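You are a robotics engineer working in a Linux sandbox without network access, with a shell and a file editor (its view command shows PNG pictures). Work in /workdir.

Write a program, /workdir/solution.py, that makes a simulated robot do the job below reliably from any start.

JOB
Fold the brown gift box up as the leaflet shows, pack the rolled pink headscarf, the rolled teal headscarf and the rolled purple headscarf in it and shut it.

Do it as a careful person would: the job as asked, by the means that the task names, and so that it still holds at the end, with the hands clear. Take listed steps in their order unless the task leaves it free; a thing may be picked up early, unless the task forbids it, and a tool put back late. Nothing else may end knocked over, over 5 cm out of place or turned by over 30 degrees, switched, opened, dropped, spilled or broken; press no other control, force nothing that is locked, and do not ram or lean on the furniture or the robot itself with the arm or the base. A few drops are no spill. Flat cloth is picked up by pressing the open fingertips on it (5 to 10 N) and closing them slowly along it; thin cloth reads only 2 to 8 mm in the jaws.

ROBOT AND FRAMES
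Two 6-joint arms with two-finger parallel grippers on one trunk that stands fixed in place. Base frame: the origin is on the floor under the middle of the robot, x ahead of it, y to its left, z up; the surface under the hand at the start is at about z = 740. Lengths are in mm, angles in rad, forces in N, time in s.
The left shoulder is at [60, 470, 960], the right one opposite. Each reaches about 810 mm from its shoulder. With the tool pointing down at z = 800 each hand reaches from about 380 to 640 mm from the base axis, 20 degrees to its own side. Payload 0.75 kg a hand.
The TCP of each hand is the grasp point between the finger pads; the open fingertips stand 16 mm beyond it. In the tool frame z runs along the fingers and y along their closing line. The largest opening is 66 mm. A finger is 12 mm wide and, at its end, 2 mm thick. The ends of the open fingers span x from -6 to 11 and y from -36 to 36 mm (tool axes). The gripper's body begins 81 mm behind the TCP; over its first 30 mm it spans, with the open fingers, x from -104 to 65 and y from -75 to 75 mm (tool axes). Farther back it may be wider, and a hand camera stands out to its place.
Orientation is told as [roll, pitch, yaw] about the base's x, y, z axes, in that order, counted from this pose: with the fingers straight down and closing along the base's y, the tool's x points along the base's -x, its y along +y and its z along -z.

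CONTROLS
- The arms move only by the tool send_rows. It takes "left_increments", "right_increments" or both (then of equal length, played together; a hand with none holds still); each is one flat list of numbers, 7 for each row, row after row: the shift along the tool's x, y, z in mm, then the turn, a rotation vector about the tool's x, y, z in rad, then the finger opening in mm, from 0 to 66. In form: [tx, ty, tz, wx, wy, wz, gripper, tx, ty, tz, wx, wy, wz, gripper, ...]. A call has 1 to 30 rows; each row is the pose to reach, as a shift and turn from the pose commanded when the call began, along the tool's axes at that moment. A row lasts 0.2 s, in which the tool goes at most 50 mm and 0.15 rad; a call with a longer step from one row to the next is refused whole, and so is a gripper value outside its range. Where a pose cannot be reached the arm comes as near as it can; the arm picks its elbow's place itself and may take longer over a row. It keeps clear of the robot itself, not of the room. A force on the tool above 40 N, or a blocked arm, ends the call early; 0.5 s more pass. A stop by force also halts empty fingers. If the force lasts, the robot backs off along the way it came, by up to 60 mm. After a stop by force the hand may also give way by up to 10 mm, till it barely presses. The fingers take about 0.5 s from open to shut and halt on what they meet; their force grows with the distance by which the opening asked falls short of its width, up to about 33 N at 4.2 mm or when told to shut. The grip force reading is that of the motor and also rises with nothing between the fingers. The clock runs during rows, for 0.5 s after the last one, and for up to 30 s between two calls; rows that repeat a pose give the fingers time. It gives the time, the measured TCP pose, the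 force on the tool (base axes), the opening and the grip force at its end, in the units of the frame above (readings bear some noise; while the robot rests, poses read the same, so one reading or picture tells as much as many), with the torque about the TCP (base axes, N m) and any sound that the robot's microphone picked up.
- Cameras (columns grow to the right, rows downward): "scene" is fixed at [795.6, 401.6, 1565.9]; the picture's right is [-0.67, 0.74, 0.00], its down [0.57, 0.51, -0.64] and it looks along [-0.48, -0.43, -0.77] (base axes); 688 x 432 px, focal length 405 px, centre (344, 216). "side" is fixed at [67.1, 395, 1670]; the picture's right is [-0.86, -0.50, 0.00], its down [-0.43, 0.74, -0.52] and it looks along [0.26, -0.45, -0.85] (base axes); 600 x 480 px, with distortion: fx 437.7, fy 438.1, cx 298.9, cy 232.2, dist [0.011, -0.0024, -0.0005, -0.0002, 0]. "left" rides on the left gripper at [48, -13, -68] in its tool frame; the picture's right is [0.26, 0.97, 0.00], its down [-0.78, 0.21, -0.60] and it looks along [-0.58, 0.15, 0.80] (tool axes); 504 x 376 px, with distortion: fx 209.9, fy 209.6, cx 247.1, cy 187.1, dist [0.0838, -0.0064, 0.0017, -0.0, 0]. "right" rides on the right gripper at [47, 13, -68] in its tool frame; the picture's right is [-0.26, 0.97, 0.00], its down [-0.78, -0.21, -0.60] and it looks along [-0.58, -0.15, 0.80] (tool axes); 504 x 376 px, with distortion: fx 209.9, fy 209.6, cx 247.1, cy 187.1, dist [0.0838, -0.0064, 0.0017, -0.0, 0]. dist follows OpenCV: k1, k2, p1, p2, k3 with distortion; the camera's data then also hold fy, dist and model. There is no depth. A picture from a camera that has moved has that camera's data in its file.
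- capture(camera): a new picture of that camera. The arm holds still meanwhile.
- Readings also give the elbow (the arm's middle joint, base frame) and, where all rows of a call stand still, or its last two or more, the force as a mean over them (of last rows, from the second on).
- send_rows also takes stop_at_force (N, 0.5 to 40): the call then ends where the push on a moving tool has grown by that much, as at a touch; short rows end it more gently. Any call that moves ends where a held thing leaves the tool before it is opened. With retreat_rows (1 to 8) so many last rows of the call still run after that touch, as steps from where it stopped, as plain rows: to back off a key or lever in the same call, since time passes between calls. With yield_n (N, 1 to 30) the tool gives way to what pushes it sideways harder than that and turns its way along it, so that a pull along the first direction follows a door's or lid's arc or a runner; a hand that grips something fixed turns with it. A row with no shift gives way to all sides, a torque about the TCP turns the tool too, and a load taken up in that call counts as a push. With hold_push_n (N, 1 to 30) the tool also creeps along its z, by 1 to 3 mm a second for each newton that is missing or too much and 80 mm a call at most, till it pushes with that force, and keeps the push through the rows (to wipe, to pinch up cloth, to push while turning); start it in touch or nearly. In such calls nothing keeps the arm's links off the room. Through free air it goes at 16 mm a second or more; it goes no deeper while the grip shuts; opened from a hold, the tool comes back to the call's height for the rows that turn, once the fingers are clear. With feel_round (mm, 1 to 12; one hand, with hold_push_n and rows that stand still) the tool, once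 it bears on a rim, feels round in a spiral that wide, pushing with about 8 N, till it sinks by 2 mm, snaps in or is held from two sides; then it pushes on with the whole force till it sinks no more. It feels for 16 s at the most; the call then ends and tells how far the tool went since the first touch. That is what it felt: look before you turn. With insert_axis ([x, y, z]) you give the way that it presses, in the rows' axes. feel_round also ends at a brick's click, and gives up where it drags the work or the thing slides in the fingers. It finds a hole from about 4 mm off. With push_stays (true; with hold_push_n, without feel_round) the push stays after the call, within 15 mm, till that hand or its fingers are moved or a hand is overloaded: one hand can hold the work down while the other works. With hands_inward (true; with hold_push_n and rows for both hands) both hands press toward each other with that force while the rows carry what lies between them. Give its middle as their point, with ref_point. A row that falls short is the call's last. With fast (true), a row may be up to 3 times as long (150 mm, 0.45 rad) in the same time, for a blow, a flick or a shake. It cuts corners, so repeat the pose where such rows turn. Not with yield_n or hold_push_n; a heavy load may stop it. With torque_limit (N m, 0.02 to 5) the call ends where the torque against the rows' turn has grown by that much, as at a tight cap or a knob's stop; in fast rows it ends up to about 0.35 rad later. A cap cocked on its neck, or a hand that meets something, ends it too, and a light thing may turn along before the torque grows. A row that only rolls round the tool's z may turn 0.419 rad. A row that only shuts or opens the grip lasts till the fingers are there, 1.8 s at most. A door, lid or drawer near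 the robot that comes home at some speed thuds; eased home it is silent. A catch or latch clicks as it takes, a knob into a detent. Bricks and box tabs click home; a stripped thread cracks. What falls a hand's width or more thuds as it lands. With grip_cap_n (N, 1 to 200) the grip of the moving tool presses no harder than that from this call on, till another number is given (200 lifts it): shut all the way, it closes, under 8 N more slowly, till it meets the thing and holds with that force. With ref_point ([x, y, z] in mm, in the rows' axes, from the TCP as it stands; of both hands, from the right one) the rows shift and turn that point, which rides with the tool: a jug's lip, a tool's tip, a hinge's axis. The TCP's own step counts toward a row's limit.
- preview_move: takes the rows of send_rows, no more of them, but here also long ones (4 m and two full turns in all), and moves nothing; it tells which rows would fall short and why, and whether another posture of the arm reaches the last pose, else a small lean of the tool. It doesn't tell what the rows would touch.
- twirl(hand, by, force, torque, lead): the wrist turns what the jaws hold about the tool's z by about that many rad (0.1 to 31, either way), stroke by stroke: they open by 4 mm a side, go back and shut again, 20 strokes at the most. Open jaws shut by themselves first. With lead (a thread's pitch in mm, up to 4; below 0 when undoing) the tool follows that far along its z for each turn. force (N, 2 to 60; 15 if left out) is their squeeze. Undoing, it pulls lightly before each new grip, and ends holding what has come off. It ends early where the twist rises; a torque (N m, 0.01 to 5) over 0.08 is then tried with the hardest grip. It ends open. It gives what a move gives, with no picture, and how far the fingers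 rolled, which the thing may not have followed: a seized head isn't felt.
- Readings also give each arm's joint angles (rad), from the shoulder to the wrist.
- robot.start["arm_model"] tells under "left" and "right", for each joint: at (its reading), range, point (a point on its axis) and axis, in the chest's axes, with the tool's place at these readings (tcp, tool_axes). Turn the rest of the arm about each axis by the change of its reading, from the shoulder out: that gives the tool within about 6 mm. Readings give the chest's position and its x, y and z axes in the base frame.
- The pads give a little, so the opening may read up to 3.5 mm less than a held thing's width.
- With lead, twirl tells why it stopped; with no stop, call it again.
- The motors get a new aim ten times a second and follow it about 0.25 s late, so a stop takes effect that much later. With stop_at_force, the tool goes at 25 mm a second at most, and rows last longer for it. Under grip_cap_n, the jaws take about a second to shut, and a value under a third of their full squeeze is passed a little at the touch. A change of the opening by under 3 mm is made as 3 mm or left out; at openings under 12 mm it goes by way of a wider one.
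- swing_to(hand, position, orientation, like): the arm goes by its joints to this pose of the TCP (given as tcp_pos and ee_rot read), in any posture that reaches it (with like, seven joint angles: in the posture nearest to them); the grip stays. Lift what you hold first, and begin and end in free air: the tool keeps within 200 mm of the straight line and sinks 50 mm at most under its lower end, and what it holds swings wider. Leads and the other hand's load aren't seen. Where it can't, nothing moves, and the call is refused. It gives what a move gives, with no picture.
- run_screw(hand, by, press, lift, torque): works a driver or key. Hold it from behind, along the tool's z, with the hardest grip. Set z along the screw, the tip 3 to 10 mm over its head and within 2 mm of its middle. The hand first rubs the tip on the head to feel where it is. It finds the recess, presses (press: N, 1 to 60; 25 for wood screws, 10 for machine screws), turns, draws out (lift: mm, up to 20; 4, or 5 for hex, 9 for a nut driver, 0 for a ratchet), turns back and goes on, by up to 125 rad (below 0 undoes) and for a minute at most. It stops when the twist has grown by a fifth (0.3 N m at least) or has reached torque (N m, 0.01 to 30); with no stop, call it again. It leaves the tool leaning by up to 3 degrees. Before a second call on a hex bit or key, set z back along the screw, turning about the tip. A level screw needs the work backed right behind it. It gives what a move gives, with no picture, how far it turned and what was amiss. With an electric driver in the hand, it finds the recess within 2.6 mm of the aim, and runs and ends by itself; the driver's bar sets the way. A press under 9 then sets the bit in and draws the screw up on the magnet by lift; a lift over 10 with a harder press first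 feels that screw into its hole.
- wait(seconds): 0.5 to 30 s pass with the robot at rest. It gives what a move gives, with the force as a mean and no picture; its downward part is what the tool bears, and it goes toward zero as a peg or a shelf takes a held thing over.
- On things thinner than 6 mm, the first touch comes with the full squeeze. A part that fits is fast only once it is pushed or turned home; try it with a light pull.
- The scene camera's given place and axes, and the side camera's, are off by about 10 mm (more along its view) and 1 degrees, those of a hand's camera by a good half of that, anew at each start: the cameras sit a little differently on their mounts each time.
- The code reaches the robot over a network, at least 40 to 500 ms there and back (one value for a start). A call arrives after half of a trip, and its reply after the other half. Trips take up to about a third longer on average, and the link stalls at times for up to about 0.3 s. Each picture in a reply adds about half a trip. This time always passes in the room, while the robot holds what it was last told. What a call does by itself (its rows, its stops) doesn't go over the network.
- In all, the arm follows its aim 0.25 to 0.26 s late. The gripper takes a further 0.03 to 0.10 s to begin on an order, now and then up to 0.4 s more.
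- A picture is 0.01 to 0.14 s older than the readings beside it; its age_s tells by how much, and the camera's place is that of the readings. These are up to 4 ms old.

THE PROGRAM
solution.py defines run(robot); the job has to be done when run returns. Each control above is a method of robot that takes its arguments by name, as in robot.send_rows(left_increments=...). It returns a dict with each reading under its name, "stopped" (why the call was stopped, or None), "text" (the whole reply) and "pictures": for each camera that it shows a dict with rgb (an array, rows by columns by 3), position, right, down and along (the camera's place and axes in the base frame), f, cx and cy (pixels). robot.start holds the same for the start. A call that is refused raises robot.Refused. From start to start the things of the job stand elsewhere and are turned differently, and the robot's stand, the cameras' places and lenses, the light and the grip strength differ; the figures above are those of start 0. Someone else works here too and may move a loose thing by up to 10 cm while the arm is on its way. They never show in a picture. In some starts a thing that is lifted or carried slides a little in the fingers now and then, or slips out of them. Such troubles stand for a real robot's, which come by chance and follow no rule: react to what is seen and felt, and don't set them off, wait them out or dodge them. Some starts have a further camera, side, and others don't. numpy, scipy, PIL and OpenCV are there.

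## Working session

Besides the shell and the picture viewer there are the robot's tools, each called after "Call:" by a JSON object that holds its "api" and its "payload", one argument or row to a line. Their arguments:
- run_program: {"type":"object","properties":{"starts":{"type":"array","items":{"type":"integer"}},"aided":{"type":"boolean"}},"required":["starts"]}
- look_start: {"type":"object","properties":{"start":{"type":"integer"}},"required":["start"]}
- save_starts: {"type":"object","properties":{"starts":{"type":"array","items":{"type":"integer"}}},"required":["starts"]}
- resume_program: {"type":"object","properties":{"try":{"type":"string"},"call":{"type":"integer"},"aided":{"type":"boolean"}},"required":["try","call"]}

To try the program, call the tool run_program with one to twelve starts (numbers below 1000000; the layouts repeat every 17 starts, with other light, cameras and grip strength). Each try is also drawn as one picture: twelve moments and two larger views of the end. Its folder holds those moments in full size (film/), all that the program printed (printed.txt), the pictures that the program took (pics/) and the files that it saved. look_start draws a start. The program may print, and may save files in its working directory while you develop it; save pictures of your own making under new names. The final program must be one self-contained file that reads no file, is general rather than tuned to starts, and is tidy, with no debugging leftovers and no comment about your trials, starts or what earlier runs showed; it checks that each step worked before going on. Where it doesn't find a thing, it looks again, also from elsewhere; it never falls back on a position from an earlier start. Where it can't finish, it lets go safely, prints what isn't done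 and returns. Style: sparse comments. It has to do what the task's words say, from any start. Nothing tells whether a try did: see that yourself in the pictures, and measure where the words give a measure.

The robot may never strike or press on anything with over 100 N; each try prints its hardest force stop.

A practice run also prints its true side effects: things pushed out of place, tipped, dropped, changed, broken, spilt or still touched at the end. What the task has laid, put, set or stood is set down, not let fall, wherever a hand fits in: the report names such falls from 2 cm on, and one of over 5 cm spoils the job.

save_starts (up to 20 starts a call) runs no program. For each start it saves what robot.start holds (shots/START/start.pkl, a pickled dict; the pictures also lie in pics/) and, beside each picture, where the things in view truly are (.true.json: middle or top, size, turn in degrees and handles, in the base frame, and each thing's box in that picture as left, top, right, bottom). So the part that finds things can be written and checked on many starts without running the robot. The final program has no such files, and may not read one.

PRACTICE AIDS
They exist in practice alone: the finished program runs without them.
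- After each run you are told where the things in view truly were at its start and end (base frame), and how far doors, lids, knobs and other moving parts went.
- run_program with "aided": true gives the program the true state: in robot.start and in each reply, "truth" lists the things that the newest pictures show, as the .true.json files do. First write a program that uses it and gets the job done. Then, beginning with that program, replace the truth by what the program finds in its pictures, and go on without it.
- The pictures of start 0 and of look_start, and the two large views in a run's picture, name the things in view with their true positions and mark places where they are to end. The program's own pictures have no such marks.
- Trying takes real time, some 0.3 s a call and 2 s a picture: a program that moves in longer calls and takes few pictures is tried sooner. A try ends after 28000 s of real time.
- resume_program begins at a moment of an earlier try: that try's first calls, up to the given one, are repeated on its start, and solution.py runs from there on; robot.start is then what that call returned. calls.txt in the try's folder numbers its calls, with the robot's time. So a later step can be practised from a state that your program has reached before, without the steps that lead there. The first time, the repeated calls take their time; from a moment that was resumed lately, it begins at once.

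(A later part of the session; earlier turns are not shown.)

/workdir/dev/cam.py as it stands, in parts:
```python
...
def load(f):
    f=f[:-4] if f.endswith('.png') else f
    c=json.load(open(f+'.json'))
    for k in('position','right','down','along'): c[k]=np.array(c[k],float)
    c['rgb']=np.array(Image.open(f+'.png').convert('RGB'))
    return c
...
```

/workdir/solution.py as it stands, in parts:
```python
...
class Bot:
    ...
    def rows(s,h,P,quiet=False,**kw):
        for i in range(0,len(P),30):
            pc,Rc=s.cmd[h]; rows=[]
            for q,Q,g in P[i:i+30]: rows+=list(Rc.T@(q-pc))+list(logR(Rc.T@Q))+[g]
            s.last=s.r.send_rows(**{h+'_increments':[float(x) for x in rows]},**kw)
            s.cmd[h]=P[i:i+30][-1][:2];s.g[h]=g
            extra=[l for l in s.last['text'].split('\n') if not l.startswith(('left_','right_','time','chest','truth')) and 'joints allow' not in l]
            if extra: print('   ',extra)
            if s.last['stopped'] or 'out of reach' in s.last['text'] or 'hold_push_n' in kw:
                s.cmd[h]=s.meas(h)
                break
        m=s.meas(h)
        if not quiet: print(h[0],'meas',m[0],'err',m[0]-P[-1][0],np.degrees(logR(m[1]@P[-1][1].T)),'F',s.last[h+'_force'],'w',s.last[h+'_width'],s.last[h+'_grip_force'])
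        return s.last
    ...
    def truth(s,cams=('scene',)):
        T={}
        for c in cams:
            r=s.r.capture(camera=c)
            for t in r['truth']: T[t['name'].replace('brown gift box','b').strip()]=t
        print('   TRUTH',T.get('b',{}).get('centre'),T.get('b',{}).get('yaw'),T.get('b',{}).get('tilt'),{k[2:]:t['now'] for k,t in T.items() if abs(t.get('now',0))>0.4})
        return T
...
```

```bash
cd /workdir
mkdir -p src; cat > src/10_kin.py <<'E'
"""Folds a mailer box from its flat blank, packs three rolled scarves in it and shuts it."""
import cv2
import numpy as np
from scipy.ndimage import map_coordinates
from scipy.optimize import least_squares
from scipy.spatial.transform import Rotation

TABLE = 740.0
UP = np.array([0.0, 0.0, 1.0])
rad = np.radians


class Failed(Exception):
    pass


# ---------------------------------------------------------------- geometry

def vec(*v):
    return np.array(v, float)


def unit(v):
    return v / (np.linalg.norm(v, axis=-1, keepdims=True) + 1e-12)


def turn(v):
    return cv2.Rodrigues(np.asarray(v, float))[0]


def turn_of(R):
    return Rotation.from_matrix(R).as_rotvec()


def rot_y(a):
    c, s = np.cos(a), np.sin(a)
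    return np.array([[c, 0, s], [0, 1, 0], [-s, 0, c]])


def rot_z(a):
    c, s = np.cos(a), np.sin(a)
    return np.array([[c, -s, 0], [s, c, 0], [0, 0, 1]])


def aim(z, x):
    """Tool axes with the fingers along z and the camera side towards x."""
    z = unit(vec(*z))
    x = unit(vec(*x) - z * np.dot(x, z))
    return np.stack([x, np.cross(z, x), z], 1)


def wrap(a, period=2 * np.pi):
    return (a + period / 2) % period - period / 2


# ---------------------------------------------------------------- arms

UPPER, FORE, TOOL, CRANK = 305.94, 300.0, 199.7, 0.1974
Q_LOW = vec(-2.9, -1.7, 0.33, -2.9, 0.25, -2.95)
Q_HIGH = vec(2.9, 1.17, 3.0, 2.9, 2.12, 2.95)
STIFF = vec(70, 190, 190, 60, 110, 20)
BAND = vec(7, 12, 7, 4, 4, 7) / 1000
TIP_X, TIP_Z = 2.6, 16.0


class Hand:
    """One arm. Its joints read off by `offset`, and trail their aim by `sag` and friction."""

    def __init__(self, name, reading):
        self.name = name
        self.side = 1 if name == "left" else -1
        self.shoulder = vec(60, 470 * self.side, 960)
        self.offset, self.shift, self.lean = np.zeros(6), np.zeros(3), np.eye(3)
        self.eye = vec(47.65, -12.75 * self.side, -68.4)
        self.eye_axes = np.array([[0.2558 * self.side, 0.9667, 0], [-0.7757, 0.2053 * self.side, -0.5967],
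                                  [-0.5769, 0.1526 * self.side, 0.8024]]).T
        self.sag, self.band, self.way = np.zeros(6), BAND.copy(), np.zeros(6)
        self.read(reading)
        self.aimed = self.q.copy()
        self.goal = self.q.copy()
        self.grip = float(np.clip(self.width, 0, 66))

    def read(self, r):
        mirror = vec(-1, 1, 1, -1, 1, -1) if self.side > 0 else 1
        self.q = np.array(r[self.name + "_joint angles"])[[0, 1, 3, 4, 5, 6]] * mirror
        self.width = r[self.name + "_width"]
        self.force = np.array(r[self.name + "_force"], float)

    def chain(self, q):
        base = rot_z(q[0])
        fore = base @ rot_y(q[1] + q[2])
        R = fore @ rot_z(q[3]) @ rot_y(q[4]) @ rot_z(q[5])
        elbow = UPPER * (base @ rot_y(q[1] + CRANK))[:, 2]
        return elbow, elbow + FORE * fore[:, 2], R

    def nominal(self, q):
        _, wrist, R = self.chain(q)
        return self.shoulder + wrist + TOOL * R[:, 2], R

    def pose(self, q=None):
        _, wrist, R = self.chain((self.q if q is None else q) + self.offset)
        return self.shoulder + self.shift + self.lean @ (wrist + TOOL * R[:, 2]), self.lean @ R

    def solve(self, p, R):
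        """The joint readings for a true pose, or None if it is out of reach."""
        w = self.lean.T @ (p - TOOL * R[:, 2] - self.shoulder - self.shift)
        d = np.linalg.norm(w)
        if not 100 < d < UPPER + FORE - 0.1:
            return None
        swing, dip = np.arctan2(w[1], w[0]), np.arctan2(np.hypot(w[0], w[1]), w[2])
        upper = dip - np.arccos((UPPER ** 2 + d * d - FORE ** 2) / (2 * UPPER * d))
        fore = dip + np.arccos((FORE ** 2 + d * d - UPPER ** 2) / (2 * FORE * d))
        M = (self.lean @ rot_z(swing) @ rot_y(fore)).T @ R
        q = vec(swing, upper - CRANK, fore - upper + CRANK, np.arctan2(M[1, 2], M[0, 2]),
                np.arccos(np.clip(M[2, 2], -1, 1)), np.arctan2(M[2, 1], -M[2, 0])) - self.offset
        return q if np.all((q > Q_LOW) & (q < Q_HIGH)) else None

    def jacobian(self, q, point=(TIP_X, 0, TIP_Z)):
        at = lambda p, R: p + R @ point
        here = at(*self.nominal(q))
        return np.stack([(at(*self.nominal(q + e)) - here) * 1e4 for e in np.eye(6) * 1e-4], 1)

    def eye_pose(self, q=None):
        p, R = self.pose(q)
        return p + R @ self.eye, R @ self.eye_axes
E
cat > src/20_rig.py <<'E'


class Rig:
    """Plays joint paths on the robot, leading each joint by its friction."""

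    def __init__(self, robot):
        self.robot = robot
        self.left, self.right = self.hands = [Hand(n, robot.start) for n in ("left", "right")]
        self.heard = ""

    def other(self, hand):
        return self.right if hand is self.left else self.left

    def note(self, reply):
        for hand in self.hands:
            hand.read(reply)
        self.heard += " ".join(line for line in reply["text"].split("\n") if "click" in line)
        return reply

    @staticmethod
    def lead(hand, path, push):
        aims, here, way = [], hand.q, hand.way
        for i, (q, _) in enumerate(path):
            step = q - here
            moving = np.abs(step) > 0.0015
            way = np.where(moving, np.sign(step), way if i else 0)
            here = np.where(moving, q, here)
            a = q - hand.sag + hand.band * way
            if push is not None:
                a = a + hand.jacobian(q).T @ push / 1000 / STIFF
            aims.append(a)
        hand.way = way
        return aims

    def play(self, paths, push=None, **options):
        """paths: {hand: [(joints, opening), ...]}; push: {hand: force that its tips put on the world}."""
        push = push or {}
        count = max(map(len, paths.values()))
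        paths = {h: list(p) + [p[-1]] * (count - len(p)) for h, p in paths.items()}
        before = {h: h.q.copy() for h in paths}
        aims = {h: [h.aimed] + self.lead(h, p, push.get(h)) for h, p in paths.items()}
        rows = {h: [] for h in paths}
        for i in range(count):
            parts = 1
            for h in paths:
                (p0, R0), (p1, R1) = h.nominal(aims[h][i]), h.nominal(aims[h][i + 1])
                size = max(np.linalg.norm(p1 - p0) / 44, np.linalg.norm(turn_of(R0.T @ R1)) / 0.135)
                parts = max(parts, int(np.ceil(size)))
            for h in paths:
                a, b = aims[h][i], aims[h][i + 1]
                rows[h] += [(a + (b - a) * (k + 1) / parts, paths[h][i][1]) for k in range(parts)]
        total = len(next(iter(rows.values())))
        for i in range(0, total, 30):
            args = {}
            for h in paths:
                p0, R0 = h.nominal(h.aimed)
                flat = []
                for a, grip in rows[h][i:i + 30]:
                    p, R = h.nominal(a)
                    flat += [*(R0.T @ (p - p0)), *turn_of(R0.T @ R), np.clip(grip, 0, 66)]
                args[h.name + "_increments"] = [float(x) for x in flat]
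                h.aimed, h.grip = a, grip
            reply = self.note(self.robot.send_rows(**args, **options))
            short = [h for h in paths if reply["stopped"] or h.name + " hand out of reach" in reply["text"]]
            if short:
                self.trouble(reply)
                for h in short:
                    h.aimed, h.goal = h.q - h.sag, h.q.copy()
                return False
        for h, path in paths.items():
            h.goal = path[-1][0]
            if h not in push:
                moved = (np.abs(h.q - before[h]) > 0.004) & (h.way != 0)
                h.sag += np.where(moved, 0.4, 0) * np.clip(h.q - h.goal, -0.015, 0.015)
        return True

    def trouble(self, reply):
        pass

    def settle(self, *hands, within=1.2, tries=4):
        for _ in range(tries):
            off = [h for h in hands if self.miss(h) > within]
            if not off:
                return
            for h in off:
                stuck = np.abs(h.q - h.goal) > 0.002
                h.sag += np.where(stuck, 0.5, 0) * np.clip(h.q - h.goal, -0.01, 0.01)
            self.play({h: [(h.goal, h.grip)] for h in off})

    @staticmethod
    def miss(hand):
        (p, R), (g, G) = hand.pose(), hand.pose(hand.goal)
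        return max(np.linalg.norm(p + R @ (0, y, TIP_Z) - g - G @ (0, y, TIP_Z)) for y in (-30, 30))

    def picture(self, hand):
        data = self.robot.capture(camera=hand.name)["pictures"][hand.name]
        return View(data, hand)
E
cat > src/30_view.py <<'E'


# ---------------------------------------------------------------- pictures

def sample(image, uv, order=1):
    return map_coordinates(image, [uv[..., 1], uv[..., 0]], order=order, mode="nearest")


def peak(score, steps):
    """Place and height of the best score along each row, to a fraction of a step."""
    k = score.argmax(1).clip(1, len(steps) - 2)
    a, b, c = (score[np.arange(len(k)), k + d] for d in (-1, 0, 1))
    return steps[k] + (steps[1] - steps[0]) * np.clip(0.5 * (a - c) / np.minimum(a - 2 * b + c, -1e-6), -1, 1), b


class View:
    def __init__(self, data, hand=None):
        self.rgb = np.asarray(data["rgb"])
        self.focal = vec(data["f"], data.get("fy", data["f"]))
        self.centre = vec(data["cx"], data["cy"])
        self.dist = np.array(data.get("dist", np.zeros(5)), float)
        self.hand = hand
        if hand:
            self.q, self.width = hand.q.copy(), hand.width
            self.p, self.R = hand.eye_pose()
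        else:
            self.p = np.array(data["position"], float)
            self.R = np.stack([data[k] for k in ("right", "down", "along")], 1).astype(float)
        f = cv2.GaussianBlur(self.rgb.astype(np.float32), (0, 0), 0.8)
        self.smooth = f
        self.warm, self.light = f[..., 0] - f[..., 2], f.mean(2)
        dark = (f.max(2) < 0.42 * np.percentile(f.max(2), 75)).astype(np.uint8)
        dark = cv2.morphologyEx(dark, cv2.MORPH_OPEN, np.ones((7, 7), np.uint8))
        self.hidden = cv2.dilate(dark, np.ones((9, 9), np.uint8))

    def project(self, points, p=None, R=None):
        c = (points - (self.p if p is None else p)) @ (self.R if R is None else R)
        xy = c[..., :2] / np.maximum(c[..., 2:], 1e-3)
        x, y = xy[..., 0], xy[..., 1]
        k1, k2, p1, p2, k3 = self.dist
        r = np.minimum(x * x + y * y, 4)
        s = 1 + r * (k1 + r * (k2 + r * k3))
        bent = np.stack([x * s + 2 * p1 * x * y + p2 * (r + 2 * x * x), y * s + p1 * (r + 2 * y * y) + 2 * p2 * x * y], -1)
        return self.centre + self.focal * bent

    def inside(self, uv, margin=4):
        h, w = self.light.shape
        return (uv[..., 0] > margin) & (uv[..., 0] < w - 1 - margin) & (uv[..., 1] > margin) & (uv[..., 1] < h - 1 - margin)

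    def clear(self, uv):
        return self.inside(uv) & (sample(self.hidden, uv, 0) == 0)


def finger_corners(width, sign, length=32):
    return np.array([(x, sign * (width / 2 + 0.22 + 0.082 * d + t), TIP_Z - d) for d in (0, length)
                     for x in (-2.3 - 0.32 * d, 7.6 + 0.237 * d) for t in (0, 2.1 + 0.266 * d)])


def finger_edges(view, eye, axes, reach):
    """Points on the fingers' outline (tool frame), where each is seen, and the edge's normal there."""
    points, ahead, middles = [], [], []
    for sign in (-1, 1):
        corners = finger_corners(view.width, sign)
        uv = view.project(corners, eye, axes)
        hull = cv2.convexHull(uv.astype(np.float32), returnPoints=False).ravel()
        for a, b in zip(hull, np.roll(hull, -1)):
            length = np.linalg.norm(uv[a] - uv[b])
            if min(a, b) < 4 and length > 8:
                for t in np.arange(3, length - 2.9, 2 if length < 30 else 4) / length:
                    points.append(corners[a] + (corners[b] - corners[a]) * t)
                    ahead.append(points[-1] + (corners[b] - corners[a]) * 0.01)
                    middles.append(uv.mean(0))
    points = np.array(points)
    uv = view.project(points, eye, axes)
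    n = unit(view.project(np.array(ahead), eye, axes) - uv)[:, ::-1] * (1, -1)
    n *= np.sign(((uv - middles) * n).sum(1))[:, None]
    steps = np.arange(-reach, reach + 0.1, 0.5)
    line = uv[:, None] + steps[:, None] * n[:, None]
    level = np.log(view.light + 15)
    off, rise = peak(sample(level, line + n[:, None]) - sample(level, line - n[:, None]), steps)
    ok = rise > 0.15
    return points[ok], (uv + off[:, None] * n)[ok], n[ok]


def fit_eye(hand, views):
    """Finds the hand camera's true place on the gripper from the fingers' outline."""
    x = np.zeros(6)
    place = lambda x: (hand.eye + x[:3], turn(x[3:]) @ hand.eye_axes)
    for reach in (26, 16, 8, 4, 3):
        seen = [finger_edges(v, *place(x), reach) for v in views]
        error = lambda x: np.concatenate([((v.project(P, *place(x)) - uv) * n).sum(1) / np.sqrt(len(views))
                                          for v, (P, uv, n) in zip(views, seen)] + [x[:3] / 6, x[3:] / 0.012])
        x = least_squares(error, x, loss="cauchy", f_scale=max(reach / 8, 0.5), x_scale="jac").x
    hand.eye, hand.eye_axes = place(x)
E
cat > src/40_box.py <<'E'


# ---------------------------------------------------------------- the box

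CARD = 3.0


def mirrored(half):
    return half + [(-x, y) for x, y in half[::-1]]


def box_panels():
    """name: (parent, a point on its crease, its way out from the crease, outline), all in the flat blank."""
    panels = {
        "base": (None, (0, 0), (0, 0), mirrored([(96.5, -71.5), (96.5, 71.5)])),
        "front": ("base", (0, -71.5), (0, -1), mirrored([(98, -119.5), (98, -71.5)])),
        "top": ("front", (0, -119.5), (0, -1), mirrored([(93.7, -126.3), (94, -119.5)])),
        "inner": ("top", (0, -126.3), (0, -1), mirrored([(91, -172), (93.7, -126.3)])),
        "back": ("base", (0, 71.5), (0, 1), mirrored([(96.7, 71.5), (96.7, 119.5)])),
        "lid": ("back", (0, 119.5), (0, 1), mirrored([(93, 119.5), (93, 252.7)])),
        "flap": ("lid", (0, 252.7), (0, 1), mirrored([(87, 252.7), (76, 292.5)])),
    }
    for s, tag in ((1, "+"), (-1, "-")):
        shape = lambda *corners: [(s * x, y) for x, y in corners][::s]
        panels["side" + tag] = ("base", (s * 96.5, 0), (s, 0), shape((96.5, -68), (144.5, -68), (144.5, 68), (96.5, 68)))
        panels["front ear" + tag] = ("side" + tag, (0, -68), (0, -1),
                                     shape((100, -68), (100, -127.2), (133.3, -127.2), (142.8, -108), (142.8, -68)))
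        panels["back ear" + tag] = ("side" + tag, (0, 68), (0, 1),
                                    shape((100, 68), (142.8, 68), (142.8, 104.5), (133, 124), (100, 124)))
        panels["wing" + tag] = ("lid", (s * 92, 0), (s, 0), shape((93, 126.3), (101, 128), (110, 134.3), (120, 147),
                                                                  (132, 169.5), (132, 231), (93, 245.8)))
    return panels


PANELS = box_panels()
RIM = [(0, -172), (35, -172), (37, -175), (69, -175), (71, -172), (91, -172), (94, -119.5), (98, -119.5), None,
       (100, -127.2), (133.3, -127.2), (142.8, -108), (142.8, -68), (144.5, -68), (144.5, 68), (142.8, 68),
       (142.8, 104.5), (133, 124), (100, 124), None, (93, 126.3), (101, 128), (110, 134.3), (120, 147), (132, 169.5),
       (132, 231), (93, 245.8), (93, 252.7), (87, 252.7), (76, 292.5), (0, 292.5), None,
       (35, -67), (35, -62.3), (71, -62.3), (71, -67), (35, -67)]


def rim_points(step=4):
    """Points on the flat blank's upper rim and the way out of the card at each."""
    points, outs = [], []
    for a, b in zip(RIM, RIM[1:]):
        if a and b and (length := np.hypot(b[0] - a[0], b[1] - a[1])) > 12:
            t = (vec(*b) - a) / length
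            for s in np.arange(3, length - 2.9, step):
                for side in (1, -1):
                    points.append((*((a + t * s) * (side, 1)), CARD))
                    outs.append((side * t[1], -t[0], 0))
    return np.array(points), np.array(outs)


RIM_POINTS, RIM_OUTS = rim_points()


class Box:
    def __init__(self, x, y, yaw, angles=None):
        self.x, self.y, self.yaw = x, y, yaw
        self.angles = dict.fromkeys(PANELS, 0.0) | (angles or {})

    def copy(self, **angles):
        return Box(self.x, self.y, self.yaw, self.angles | angles)

    @property
    def R(self):
        return rot_z(self.yaw)

    def at(self, *p):
        return vec(self.x, self.y, TABLE) + np.asarray(p[0] if len(p) == 1 else p, float) @ self.R.T

    def way(self, *d):
        return self.R @ vec(*d)

    def frames(self):
        """For each panel the turn and shift that take it from the flat blank into the room."""
        frames = {"base": (self.R, self.at(0, 0, 0))}
        for name, (parent, crease, out, _) in PANELS.items():
            if parent:
                R, t = frames[parent]
                fold = turn(vec(out[1], -out[0], 0) * rad(self.angles[name]))
                pivot = vec(*crease, CARD / 2)
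                frames[name] = R @ fold, t + R @ (pivot - fold @ pivot)
        return frames


def fit_flat(view, box, reaches=(24, 16, 10, 6, 4, 3, 3)):
    """The camera's true pose, fitted to the flat blank's rim: place, axes, information and points used."""
    P, out = box.at(RIM_POINTS), RIM_OUTS @ box.R.T
    along = np.cross(out, UP)
    p, R = view.p, view.R
    for reach in reaches:
        uv = view.project(P, p, R)
        n = unit(view.project(P + along / 2, p, R) - uv)[:, ::-1] * (1, -1)
        n *= np.sign(((view.project(P + out / 2, p, R) - uv) * n).sum(1))[:, None]
        steps = np.arange(-reach, reach + 0.1, 0.5)
        line = uv[:, None] + steps[:, None] * n[:, None]
        drop = sample(view.warm, line - 1.5 * n[:, None]) - sample(view.warm, line + 1.5 * n[:, None])
        off, height = peak(drop * view.clear(line), steps)
        ok = (height > 12) & view.clear(uv) & ((P - p) @ R[:, 2] > 20)
        J = np.stack([((view.project(P, p + e[:3], turn(e[3:]) @ R) - uv) * n).sum(1) / e.sum()
                      for e in np.diag([0.1] * 3 + [1e-4] * 3)], 1)
        weight = ok * 1.0
        for _ in range(8):
            info = (J.T * weight) @ J
            x = np.linalg.solve(info + np.diag([1e-3] * 3 + [100] * 3) * reach, (J.T * weight) @ off)
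            weight = ok / (1 + ((off - J @ x) / max(reach / 8, 0.5)) ** 2)
        p, R = p + x[:3], turn(x[3:]) @ R
    return p, R, info, int((weight > 0.5).sum())


def calibrate(hands, views, box):
    """Finds both arms' reading errors and the blank's place from hand pictures of the flat blank."""
    fits = []
    for view in views:
        view.p, view.R = view.hand.eye_pose(view.q)
        p, R, info, count = fit_flat(view, box)
        if count > 50:
            spread = np.linalg.inv(info + np.diag([1e-4] * 3 + [1] * 3)) * 0.3 + np.diag([0.6 ** 2] * 3 + [0.0015 ** 2] * 3)
            fits.append((view, p, R, np.linalg.cholesky(np.linalg.inv(spread)).T))
    prior = vec(*[.012, .008, .008, .05, .035, .03, 9, 9, 1.5, .003, .003, .008, .008, .008] * 2, 50, 50, .3)
    eyes = [(h.eye, h.eye_axes) for h in hands]
    tip, middle = vec(TIP_X, 0, TIP_Z), box.at(0, 0, 0)

    def errors(x):
        for h, (eye, axes), v in zip(hands, eyes, (x[:14], x[14:28])):
            h.offset, h.shift, h.lean = v[:6].copy(), v[6:9].copy(), turn([v[9], v[10], 0])
            h.eye, h.eye_axes = tip + turn(v[11:]) @ (eye - tip), turn(v[11:]) @ axes
        B = rot_z(x[30])
        out = []
        for view, p, R, weight in fits:
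            q, Q = view.hand.eye_pose(view.q)
            out.append(weight @ np.r_[B.T @ (q - middle - (x[28], x[29], 0)) + middle - p, turn_of(B.T @ Q @ R.T)])
        return np.concatenate(out + [x / prior])

    x = least_squares(errors, np.zeros(31), loss="soft_l1", f_scale=1.5, x_scale=prior).x
    misfit = np.sqrt((errors(x)[:-31].reshape(-1, 6) ** 2).mean(1))
    good = [f[0] for f, m in zip(fits, misfit) if m < 2.5]
    return Box(box.x + x[28], box.y + x[29], box.yaw + x[30]), good, misfit
E
cat > build.sh <<'E'
#!/bin/bash
cd /workdir; cat src/*.py "$@" > solution.py; python3 -m py_compile solution.py
E
chmod +x build.sh
cat > dev/dbg.py <<'E'


import pickle
np.set_printoptions(precision=1, suppress=True, linewidth=170)
NAMES = {'left side': 'side-', 'right side': 'side+', 'left front ear': 'front ear-', 'right front ear': 'front ear+', 'left back ear': 'back ear-',
         'right back ear': 'back ear+', 'front wall': 'front', 'wall top': 'top', 'inner wall': 'inner', 'back wall': 'back', 'lid': 'lid', 'lid flap': 'flap',
         'left lid wing': 'wing-', 'right lid wing': 'wing+', '': 'base'}
def true_things(r):
    return {NAMES.get(t['name'].replace('brown gift box', '').strip(), t['name']): t for t in r.get('truth', [])}
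def truth(rig, cams=('scene',), tag='', only=None):
    T = {}
    for c in cams:
        T |= true_things(rig.robot.capture(camera=c))
    b = T.get('base', {})
    print('  T', tag, b.get('centre'), b.get('yaw'), b.get('tilt'), {k: t['now'] for k, t in T.items() if abs(t.get('now', 0)) > .4 and (not only or k in only)})
    return T
def _trouble(self, reply):
    print('  TROUBLE', [l[:150] for l in reply['text'].split('\n') if not l.startswith(('left_', 'right_', 'time', 'chest', 'truth')) and 'joints allow' not in l])
Rig.trouble = _trouble
def save_state(rig, name, **more):
    pickle.dump(([h.__dict__ for h in rig.hands], more), open(name, 'wb'))
def load_state(rig, name):
    hs, more = pickle.load(open(name, 'rb'))
    for h, d in zip(rig.hands, hs): h.__dict__.update(d)
    return more
def jmove(rig, h, q, g=None, **kw):
    n = int(np.ceil(max(abs(q - h.goal).max() / .1, 2)))
    return rig.play({h: [(h.goal + (q - h.goal) * (k + 1) / n, h.grip if g is None else g) for k in range(n)]}, **kw)
def lpath(h, p, R, g=None, v=30):
    p0, R0 = h.pose(h.goal); r = turn_of(R0.T @ R)
    n = int(np.ceil(max(np.linalg.norm(p - p0) / v, np.linalg.norm(r) / (v / 300), 1)))
    P = [(h.solve(p0 + (p - p0) * (k + 1) / n, R0 @ turn(r * (k + 1) / n)), h.grip if g is None else g) for k in range(n)]
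    assert all(q is not None for q, _ in P), 'unreachable'
    return P
def dev_calibrate(rig):
    b = true_things(rig.robot.start)['base']; box = Box(*b['centre'][:2], rad(b['yaw'])); views = []
    for h in rig.hands:
        o = rig.other(h)
        jmove(rig, o, o.solve(vec(280, o.side * 420, 1000), aim((0, 0, -1), (-1, 0, 0))))
        for dy, yaw, tilt, z in ((60, -1.7, .1, 900), (0, -.6, .3, 880), (40, .4, -.1, 920), (-30, 1.4, .35, 870), (60, 2.2, .1, 900)):
            x = rot_z(h.side * -1.0 + yaw * h.side) @ vec(-1, 0, 0)
            R = aim(-UP + x * tilt + vec(0, -h.side * .25, 0), x)
            look = R @ vec(-.3, 0, .95); p = box.at(0, 50 + h.side * dy, 0) + look * (z + 70 - TABLE) / look[2] - R @ h.eye
            q = h.solve(p, R)
            if q is None: print('no', h.name, yaw); continue
            jmove(rig, h, q, 66); views.append(rig.picture(h))
        fit_eye(h, [v for v in views if v.hand is h])
    box2, good, mis = calibrate(rig.hands, views, box)
    print('calib', mis, box2.x - box.x, box2.y - box.y, np.degrees(box2.yaw - box.yaw))
    for h in rig.hands: print(h.offset * 1e3, h.shift, h.sag * 1e3)
    return box2
E
cat > dev/exp.py <<'E'
def run(robot):
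    rig = Rig(robot); box = dev_calibrate(rig); L, H = rig.hands
    jmove(rig, L, L.solve(vec(330, 330, 950), aim((0, 0, -1), (-1, 0, 0))))
    def pinch(o, i):
        # fingertips in the fold plane (u outward, z)
        O, I = box.at(-96.5 - o[0], -20, o[1]), box.at(-96.5 - i[0], -20, i[1])
        x = box.way(0, -1, 0); y = unit(O - I); z = np.cross(x, y); z *= -np.sign(z[2]); R = aim(z, x)
        return (O + I) / 2 - R @ vec(TIP_X, 0, TIP_Z), R, np.linalg.norm(O - I) - .4
    p, R, w = pinch((53, 30), (-13, 33)); jmove(rig, H, H.solve(p + 60 * UP, R), 66)
    rig.play({H: lpath(H, p, R)}); print(rig.miss(H))
    p, R, w = pinch((53, 5), (-13, 8)); rig.play({H: lpath(H, p, R, v=8)}); print(rig.miss(H)); rig.settle(H); print(rig.miss(H), H.sag * 1e3)
    def show(tag):
        p, R = H.pose(); tips = sorted([tuple((box.R.T @ (p + R @ vec(TIP_X, s * (H.width / 2 + .2), TIP_Z) - box.at(-96.5, -20, 0)) * (-1, 1, 1))) for s in (1, -1)])
        print(tag, np.array(tips).ravel(), 'w', H.width, 'F', H.force, end=' '); truth(rig, ('right',))
    show('above')
    F = {H: vec(0, 0, -6)}
    p, R, w = pinch((53, 0), (-13, 3)); rig.play({H: [(H.solve(p, R), 66)] * 2}, F); show('down')
    def stage(list_):
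        P = []
        for o, i in list_:
            p, R, w = pinch(o, i); P.append((H.solve(p, R), w))
        rig.play({H: P}, F)
    stage([((48, .3), (-13, 3)), ((48, .3), (-10, 3))]); show('closed')
    for a0, a1, d0, d1 in ((0, 10, 10, 7), (10, 20, 7, 5), (20, 35, 5, 3)):
        stage([((48 * np.cos(rad(a)), .3 + 48 * np.sin(rad(a))), (-d, 3)) for a, d in zip(np.linspace(a0, a1, 5)[1:], np.linspace(d0, d1, 5)[1:])]); show(a1)
    rig.play({H: [(H.goal, 66)] * 3}, F); show('open')
    robot.wait(seconds=5); truth(rig, ('right', 'scene'))
    save_state(rig, 'state.pkl', box=vars(box))
E
./build.sh dev/dbg.py dev/exp.py
```

```text
(no output)
```

Call:
{"api": "run_program", "payload": {
  "starts": [4],
  "aided": true
}}

```text
start 4: the program ran to its end; ended at 66 s after 44 calls; force stops 0; side effects: scarf box is still touched; picture: runs/010_start4/film.png
truly, at the start (base frame, mm): brown gift box middle [401.0, -42.0, 741.0], turned 0.0 degrees; rolled pink headscarf middle [529.0, 325.0, 752.0], turned 117.0 degrees; brown gift box inside top [401.0, -40.0, 743.0], turned 0.0 degrees; rolled teal headscarf middle [333.0, -296.0, 752.0], turned -114.0 degrees; rolled purple headscarf middle [509.0, -291.0, 752.0], turned -111.0 degrees; brown gift box left back ear middle [280.0, 53.0, 741.0], turned to 0.0 degrees (shut 90.0, open 0.0); brown gift box left lid wing middle [290.0, 147.0, 741.0], turned to 0.0 degrees (shut 90.0, open 0.0); brown gift box inner wall middle [401.0, -192.0, 741.0], turned to -0.0 degrees (shut 90.0, open 0.0); brown gift box wall top middle [401.0, -165.0, 741.0], turned to -0.0 degrees (shut 90.0, open 0.0); brown gift box left side middle [280.0, -42.0, 741.0], turned to 0.0 degrees (shut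 90.0, open 0.0); brown gift box front wall middle [401.0, -137.0, 741.0], turned to -0.0 degrees (shut 90.0, open 0.0); brown gift box back wall middle [401.0, 54.0, 741.0], turned to -0.0 degrees (shut 90.0, open 0.0); brown gift box left front ear middle [281.0, -139.0, 741.0], turned to -0.0 degrees (shut 90.0, open 0.0); brown gift box lid middle [400.0, 145.0, 741.0], turned to -0.0 degrees (shut 90.0, open 0.0); brown gift box lid flap middle [400.0, 231.0, 741.0], turned to 0.0 degrees (shut 90.0, open 0.0); brown gift box right front ear middle [522.0, -139.0, 741.0], turned to -0.0 degrees (shut 90.0, open 0.0)
truly, at the end (base frame, mm): brown gift box middle [401.0, -41.0, 741.0], turned 0.0 degrees; rolled pink headscarf middle [529.0, 325.0, 752.0], turned 117.0 degrees; brown gift box inside top [401.0, -39.0, 743.0], turned 0.0 degrees; rolled teal headscarf middle [333.0, -296.0, 752.0], turned -114.0 degrees; rolled purple headscarf middle [509.0, -291.0, 752.0], turned -111.0 degrees; brown gift box left side middle [281.0, -41.0, 743.0], turned to 4.3 degrees (shut 90.0, open 0.0); brown gift box left front ear middle [281.0, -138.0, 743.0], turned to 0.0 degrees (shut 90.0, open 0.0); brown gift box left back ear middle [281.0, 55.0, 743.0], turned to 0.0 degrees (shut 90.0, open 0.0); brown gift box front wall middle [401.0, -136.0, 742.0], turned to 0.1 degrees (shut 90.0, open 0.0); brown gift box wall top middle [401.0, -164.0, 742.0], turned to -0.0 degrees (shut 90.0, open 0.0); brown gift box back wall middle [401.0, 55.0, 742.0], turned to 0.1 degrees (shut 90.0, open 0.0); brown gift box inner wall middle [401.0, -191.0, 742.0], turned to -0.0 degrees (shut 90.0, open 0.0); brown gift box left lid wing middle [291.0, 149.0, 742.0], turned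 to 0.0 degrees (shut 90.0, open 0.0); brown gift box right side middle [522.0, -41.0, 742.0], turned to 0.0 degrees (shut 90.0, open 0.0); brown gift box lid middle [401.0, 146.0, 742.0], turned to -0.1 degrees (shut 90.0, open 0.0); brown gift box lid flap middle [401.0, 232.0, 742.0], turned to 0.0 degrees (shut 90.0, open 0.0)
truly, parts that move: brown gift box left back ear turns from 90 (shut) to 0 (open) degrees: 0 at the start, 0 to 0 on the way, 0 at the end; brown gift box left lid wing turns from 90 (shut) to 0 (open) degrees: 0 at the start, 0 to 0 on the way, 0 at the end; brown gift box inner wall turns from 90 (shut) to 0 (open) degrees: -0 at the start, -0 to -0 on the way, -0 at the end; brown gift box wall top turns from 90 (shut) to 0 (open) degrees: -0 at the start, -0 to -0 on the way, -0 at the end; brown gift box left side turns from 90 (shut) to 0 (open) degrees: 0 at the start, 0 to 21.8 on the way, 4.3 at the end; brown gift box front wall turns from 90 (shut) to 0 (open) degrees: -0 at the start, -0 to 0.1 on the way, 0.1 at the end; brown gift box back wall turns from 90 (shut) to 0 (open) degrees: -0 at the start, -0 to 0.1 on the way, 0.1 at the end; brown gift box left front ear turns from 90 (shut) to 0 (open) degrees: -0 at the start, -0 to -0 on the way, 0 at the end
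no right -0.6
calib [0.3 0.7 1.6 0.8 0.6 0.6 0.9 0.8 0.6] 5.318439842451937 -2.6300281935790437 0.03675965858477647
[  4.9  -4.5   1.1 -34.6 -21.4 -18.9] [ 3.1  1.3 -1.1] [  5.8  -1.6   5.  -11.1  -3.5  11.6]
[  0.4   1.6   1.5 -11.1 -41.2   1.5] [-3.3 -1.2  0. ] [-2.8  7.  -1.4 -4.8  0.3  0. ]
4.57900622125298
3.9485870289429696
0.37656763600521126 [ -3.    8.5  -8.6 -16.    6.9   7.8]
above [-13.3  -0.3   7.9  53.2  -0.4   5. ] w 66.1 F [ 0.2  2.4 -1.1]   T  [401.0, -42.0, 741.0] 0.0 0 {}
down [-12.5  -0.8   3.7  53.9  -0.8   0.8] w 66.1 F [ 0.  -1.8 15.8]   T  [401.0, -42.0, 742.0] 0.0 0 {}
closed [-9.6 -0.3  3.6 49.8 -0.5  0.9] w 59.1 F [2.  1.7 7.7]   T  [399.0, -42.0, 741.0] 0.0 0 {}
10 [-9.3 -0.1  3.6 48.5 -0.4  9.7] w 57.7 F [-2.7 -3.9 12.6]   T  [399.0, -42.0, 741.0] 0.0 0 {'side-': 10.8}
20 [-8.  -0.9  3.6 45.6 -1.1 18.4] w 55.2 F [-2.  -3.8 11.7]   T  [399.0, -42.0, 741.0] 0.0 0 {'side-': 21.8}
35 [-4.9 -0.8  3.6 38.6 -0.8 29.2] w 50.1 F [-2.3 -4.3 10.7]   T  [400.0, -41.0, 741.0] 0.0 0 {'side-': 4.3}
open [-7.4  0.   4.2 47.7  0.2 37.1] w 63.8 F [-5.9 -8.2 18.4]   T  [401.0, -41.0, 741.0] 0.0 0 {'side-': 4.3}
  T  [401.0, -41.0, 741.0] 0.0 0 {'side-': 4.3}
```

```bash
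cd /workdir
cat > dev/exp.py <<'E'
def run(robot):
    rig = Rig(robot); box = Box(**load_state(rig, '/workdir/runs/010_start4/state.pkl')['box']); L, H = rig.hands
    box.y += 1
    def pinch(o, i):
        O, I = box.at(-96.5 - o[0], -35, o[1]), box.at(-96.5 - i[0], -35, i[1])
        x = box.way(0, -1, 0); y = unit(O - I); z = np.cross(x, y); z *= -np.sign(z[2]); R = aim(z, x)
        return (O + I) / 2 - R @ vec(TIP_X, 0, TIP_Z), R, np.linalg.norm(O - I) - .4
    def show(tag):
        p, R = H.pose(); tips = sorted([tuple((box.R.T @ (p + R @ vec(TIP_X, s * (H.width / 2 + .2), TIP_Z) - box.at(-96.5, -35, 0)) * (-1, 1, 1))) for s in (1, -1)])
        print(tag, np.array(tips).ravel()[[0,2,3,5]], 'F', H.force, end=' '); truth(rig, ('right',))
    p, R = H.pose(); rig.play({H: lpath(H, p + 15 * UP, R)})
    p, R, w = pinch((53, 6), (-13, 9)); rig.play({H: lpath(H, p, R, v=15)}); rig.settle(H)
    F = {H: vec(0, 0, -5)}
    def stage(list_, F=F):
        P = []
        for o, i in list_:
            p, R, w = pinch(o, i); P.append((H.solve(p, R), w))
        rig.play({H: P}, F)
    stage([((53, 1), (-13, 3))] * 2 + [((48, 1), (-13, 3)), ((48, 1), (-10, 3))] + [((48 * np.cos(rad(a)), 48 * np.sin(rad(a))), (-d, 3)) for a, d in zip(np.linspace(5, 42, 8), np.linspace(9, 5, 8))]); show('lift')
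    rig.play({H: [(H.goal, 66)] * 3}, F); show('open')
    p, R = H.pose(); rig.play({H: lpath(H, p + 8 * UP, R)})
    RL = aim(box.way(0, -1, -1.1), box.way(0, 1, -1)); hold = box.at(55, 55, 3) - RL @ vec(TIP_X, 0, TIP_Z)
    def outer(u, z, th=0):
        R = aim(box.way(np.sin(rad(th)), .25, -np.cos(rad(th))), box.way(0, -1, 0)); s = -np.sign((R[:, 1] @ box.way(1, 0, 0)))
        return box.at(-96.5 - u, -45, z) - R @ vec(TIP_X, s * 33.2, TIP_Z), R
    rig.play({H: lpath(H, *outer(54, 25))}); rig.play({H: lpath(H, *outer(54, 7))})
    jmove(rig, L, L.solve(hold + 80 * UP, RL), 0); rig.play({L: lpath(L, hold + 8 * UP, RL, v=20)}); rig.settle(L)
    rig.play({L: [(L.solve(hold, RL), 0)] * 2}, {L: vec(0, 0, -10)}); print('hold', L.force); show('held')
    for u, z in ((44, 8), (36, 20), (26, 28), (12, 30)):
        rig.play({H: lpath(H, *outer(u, z), v=4)}); show((u, z))
    rig.play({H: lpath(H, *outer(50, 30), v=10)}); show('back')
    for u in (1, -12, -22, -32):
        rig.play({H: lpath(H, *outer(u, 28), v=8)}); show(u)
        rig.play({H: lpath(H, *outer(45, 28), v=10)}); show('back')
    robot.wait(seconds=20); show('later')
    save_state(rig, 'state.pkl', box=vars(box))
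E
./build.sh dev/dbg.py dev/exp.py
```

```text
(no output)
```

Call:
{"api": "resume_program", "payload": {
  "try": "010_start4",
  "call": 44,
  "aided": true
}}

```text
start 4: the program ran to its end; ended at 136 s after 49 calls; force stops 0; side effects: scarf box is still touched; picture: runs/011_start4/film.png
truly, at the start (base frame, mm): brown gift box middle [401.0, -42.0, 741.0], turned 0.0 degrees; rolled pink headscarf middle [529.0, 325.0, 752.0], turned 117.0 degrees; brown gift box inside top [401.0, -40.0, 743.0], turned 0.0 degrees; rolled teal headscarf middle [333.0, -296.0, 752.0], turned -114.0 degrees; rolled purple headscarf middle [509.0, -291.0, 752.0], turned -111.0 degrees; brown gift box left back ear middle [280.0, 53.0, 741.0], turned to 0.0 degrees (shut 90.0, open 0.0); brown gift box left lid wing middle [290.0, 147.0, 741.0], turned to 0.0 degrees (shut 90.0, open 0.0); brown gift box inner wall middle [401.0, -192.0, 741.0], turned to -0.0 degrees (shut 90.0, open 0.0); brown gift box wall top middle [401.0, -165.0, 741.0], turned to -0.0 degrees (shut 90.0, open 0.0); brown gift box left side middle [280.0, -42.0, 741.0], turned to 0.0 degrees (shut 90.0, open 0.0); brown gift box front wall middle [401.0, -137.0, 741.0], turned to -0.0 degrees (shut 90.0, open 0.0); brown gift box back wall middle [401.0, 54.0, 741.0], turned to -0.0 degrees (shut 90.0, open 0.0); brown gift box left front ear middle [281.0, -139.0, 741.0], turned to -0.0 degrees (shut 90.0, open 0.0); brown gift box lid middle [400.0, 145.0, 741.0], turned to -0.0 degrees (shut 90.0, open 0.0); brown gift box lid flap middle [400.0, 231.0, 741.0], turned to 0.0 degrees (shut 90.0, open 0.0); brown gift box right front ear middle [522.0, -139.0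, 741.0], turned to -0.0 degrees (shut 90.0, open 0.0)
truly, at the end (base frame, mm): brown gift box middle [404.0, -44.0, 741.0], turned 0.0 degrees; rolled pink headscarf middle [529.0, 325.0, 752.0], turned 117.0 degrees; brown gift box inside top [404.0, -42.0, 743.0], turned 0.0 degrees; rolled teal headscarf middle [333.0, -296.0, 752.0], turned -114.0 degrees; rolled purple headscarf middle [509.0, -291.0, 752.0], turned -111.0 degrees; brown gift box left side middle [284.0, -43.0, 745.0], turned to 8.2 degrees (shut 90.0, open 0.0); brown gift box back wall middle [405.0, 52.0, 742.0], turned to 0.0 degrees (shut 90.0, open 0.0); brown gift box left front ear middle [284.0, -141.0, 745.0], turned to -0.0 degrees (shut 90.0, open 0.0); brown gift box right back ear middle [525.0, 51.0, 742.0], turned to 0.1 degrees (shut 90.0, open 0.0); brown gift box right side middle [525.0, -44.0, 742.0], turned to 0.0 degrees (shut 90.0, open 0.0); brown gift box front wall middle [404.0, -140.0, 742.0], turned to 0.0 degrees (shut 90.0, open 0.0); brown gift box lid middle [405.0, 143.0, 742.0], turned to -0.0 degrees (shut 90.0, open 0.0); brown gift box right lid wing middle [515.0, 145.0, 742.0], turned to 0.0 degrees (shut 90.0, open 0.0); brown gift box wall top middle [404.0, -167.0, 742.0], turned to -0.0 degrees (shut 90.0, open 0.0); brown gift box left back ear middle [284.0, 52.0, 745.0], turned to 0.0 degrees (shut 90.0, open 0.0); brown gift box inner wall middle [404.0, -194.0, 742.0], turned to -0.0 degrees (shut 90.0, open 0.0)
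truly, parts that move: brown gift box left back ear turns from 90 (shut) to 0 (open) degrees: 0 at the start, 0 to 0 on the way, 0 at the end; brown gift box left lid wing turns from 90 (shut) to 0 (open) degrees: 0 at the start, 0 to 0 on the way, 0 at the end; brown gift box inner wall turns from 90 (shut) to 0 (open) degrees: -0 at the start, -0 to -0 on the way, -0 at the end; brown gift box wall top turns from 90 (shut) to 0 (open) degrees: -0 at the start, -0 to -0 on the way, -0 at the end; brown gift box left side turns from 90 (shut) to 0 (open) degrees: 0 at the start, 0 to 21.8 on the way, 8.2 at the end; brown gift box front wall turns from 90 (shut) to 0 (open) degrees: -0 at the start, -0 to 0.1 on the way, 0 at the end; brown gift box back wall turns from 90 (shut) to 0 (open) degrees: -0 at the start, -0 to 0.1 on the way, 0 at the end; brown gift box left front ear turns from 90 (shut) to 0 (open) degrees: -0 at the start, -0 to -0 on the way, -0 at the end
lift [-7.6  3.9 34.  33.6] F [-2.7 -3.7  8.5]   T  [402.0, -40.0, 741.0] 0.0 0 {'side-': 6.5}
open [-8.8  3.7 42.5 41.5] F [-3.7 -7.3 16.8]   T  [403.0, -39.0, 742.0] 0.0 0 {'side-': 6.5}
hold [-4.1  8.1 19. ]
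held [-13.3   7.7  52.9   7.6] F [-0.2  0.4  1.8]   T  [404.0, -41.0, 741.0] 0.0 0 {'side-': 6.5}
(44, 8) [-21.3   7.6  44.9   7.9] F [-2.2 -2.2  0.7]   T  [404.0, -41.0, 741.0] 0.0 0 {'side-': 6.5}
(36, 20) [-30.2  18.4  36.   18.3] F [-0.3 -0.4 -1.6]   T  [404.0, -42.0, 741.0] 0.0 0 {'side-': 8.2}
(26, 28) [-39.9  27.1  26.3  27.3] F [ 0.2  0.  -1.7]   T  [404.0, -42.0, 741.0] 0.0 0 {'side-': 8.2}
(12, 30) [-54.2  29.1  12.   29.4] F [-2.  -3.2  1. ]   T  [404.0, -42.0, 741.0] 0.0 0 {'side-': 8.2}
back [-18.6  30.3  47.6  29.7] F [ 2.2  2.1 -1.7]   T  [404.0, -42.0, 741.0] 0.0 0 {'side-': 8.2}
1 [-63.2  27.9   3.   28.2] F [-1.9 -1.8  0.3]   T  [404.0, -42.0, 741.0] 0.0 0 {'side-': 8.2}
back [-23.6  29.7  42.6  29.5] F [ 3.3  3.1 -1.9]   T  [404.0, -42.0, 741.0] 0.0 0 {'side-': 8.2}
-12 [-76.6  26.8 -10.4  27.1] F [-2.6 -2.2  0.2]   T  [404.0, -42.0, 741.0] 0.0 0 {'side-': 8.2}
back [-21.8  27.6  44.4  27.4] F [ 2.7  2.7 -2.6]   T  [404.0, -43.0, 741.0] 0.0 0 {'side-': 8.2}
-22 [-87.6  28.1 -21.4  28.3] F [-1.6 -2.6  0.5]   T  [404.0, -43.0, 741.0] 0.0 0 {'side-': 8.2}
back [-22.8  29.9  43.4  30. ] F [ 2.7  2.9 -2. ]   T  [404.0, -43.0, 741.0] 0.0 0 {'side-': 8.2}
-32 [-96.1  26.7 -29.9  27.2] F [-3.  -1.2  0.4]   T  [404.0, -43.0, 741.0] 0.0 0 {'side-': 8.2}
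back [-21.4  28.   44.8  27.9] F [ 1.2  2.8 -1.9]   T  [404.0, -43.0, 741.0] 0.0 0 {'side-': 8.2}
later [-21.4  28.   44.8  27.9] F [ 1.2  2.8 -1.9]   T  [404.0, -44.0, 741.0] 0.0 0 {'side-': 8.2}
```

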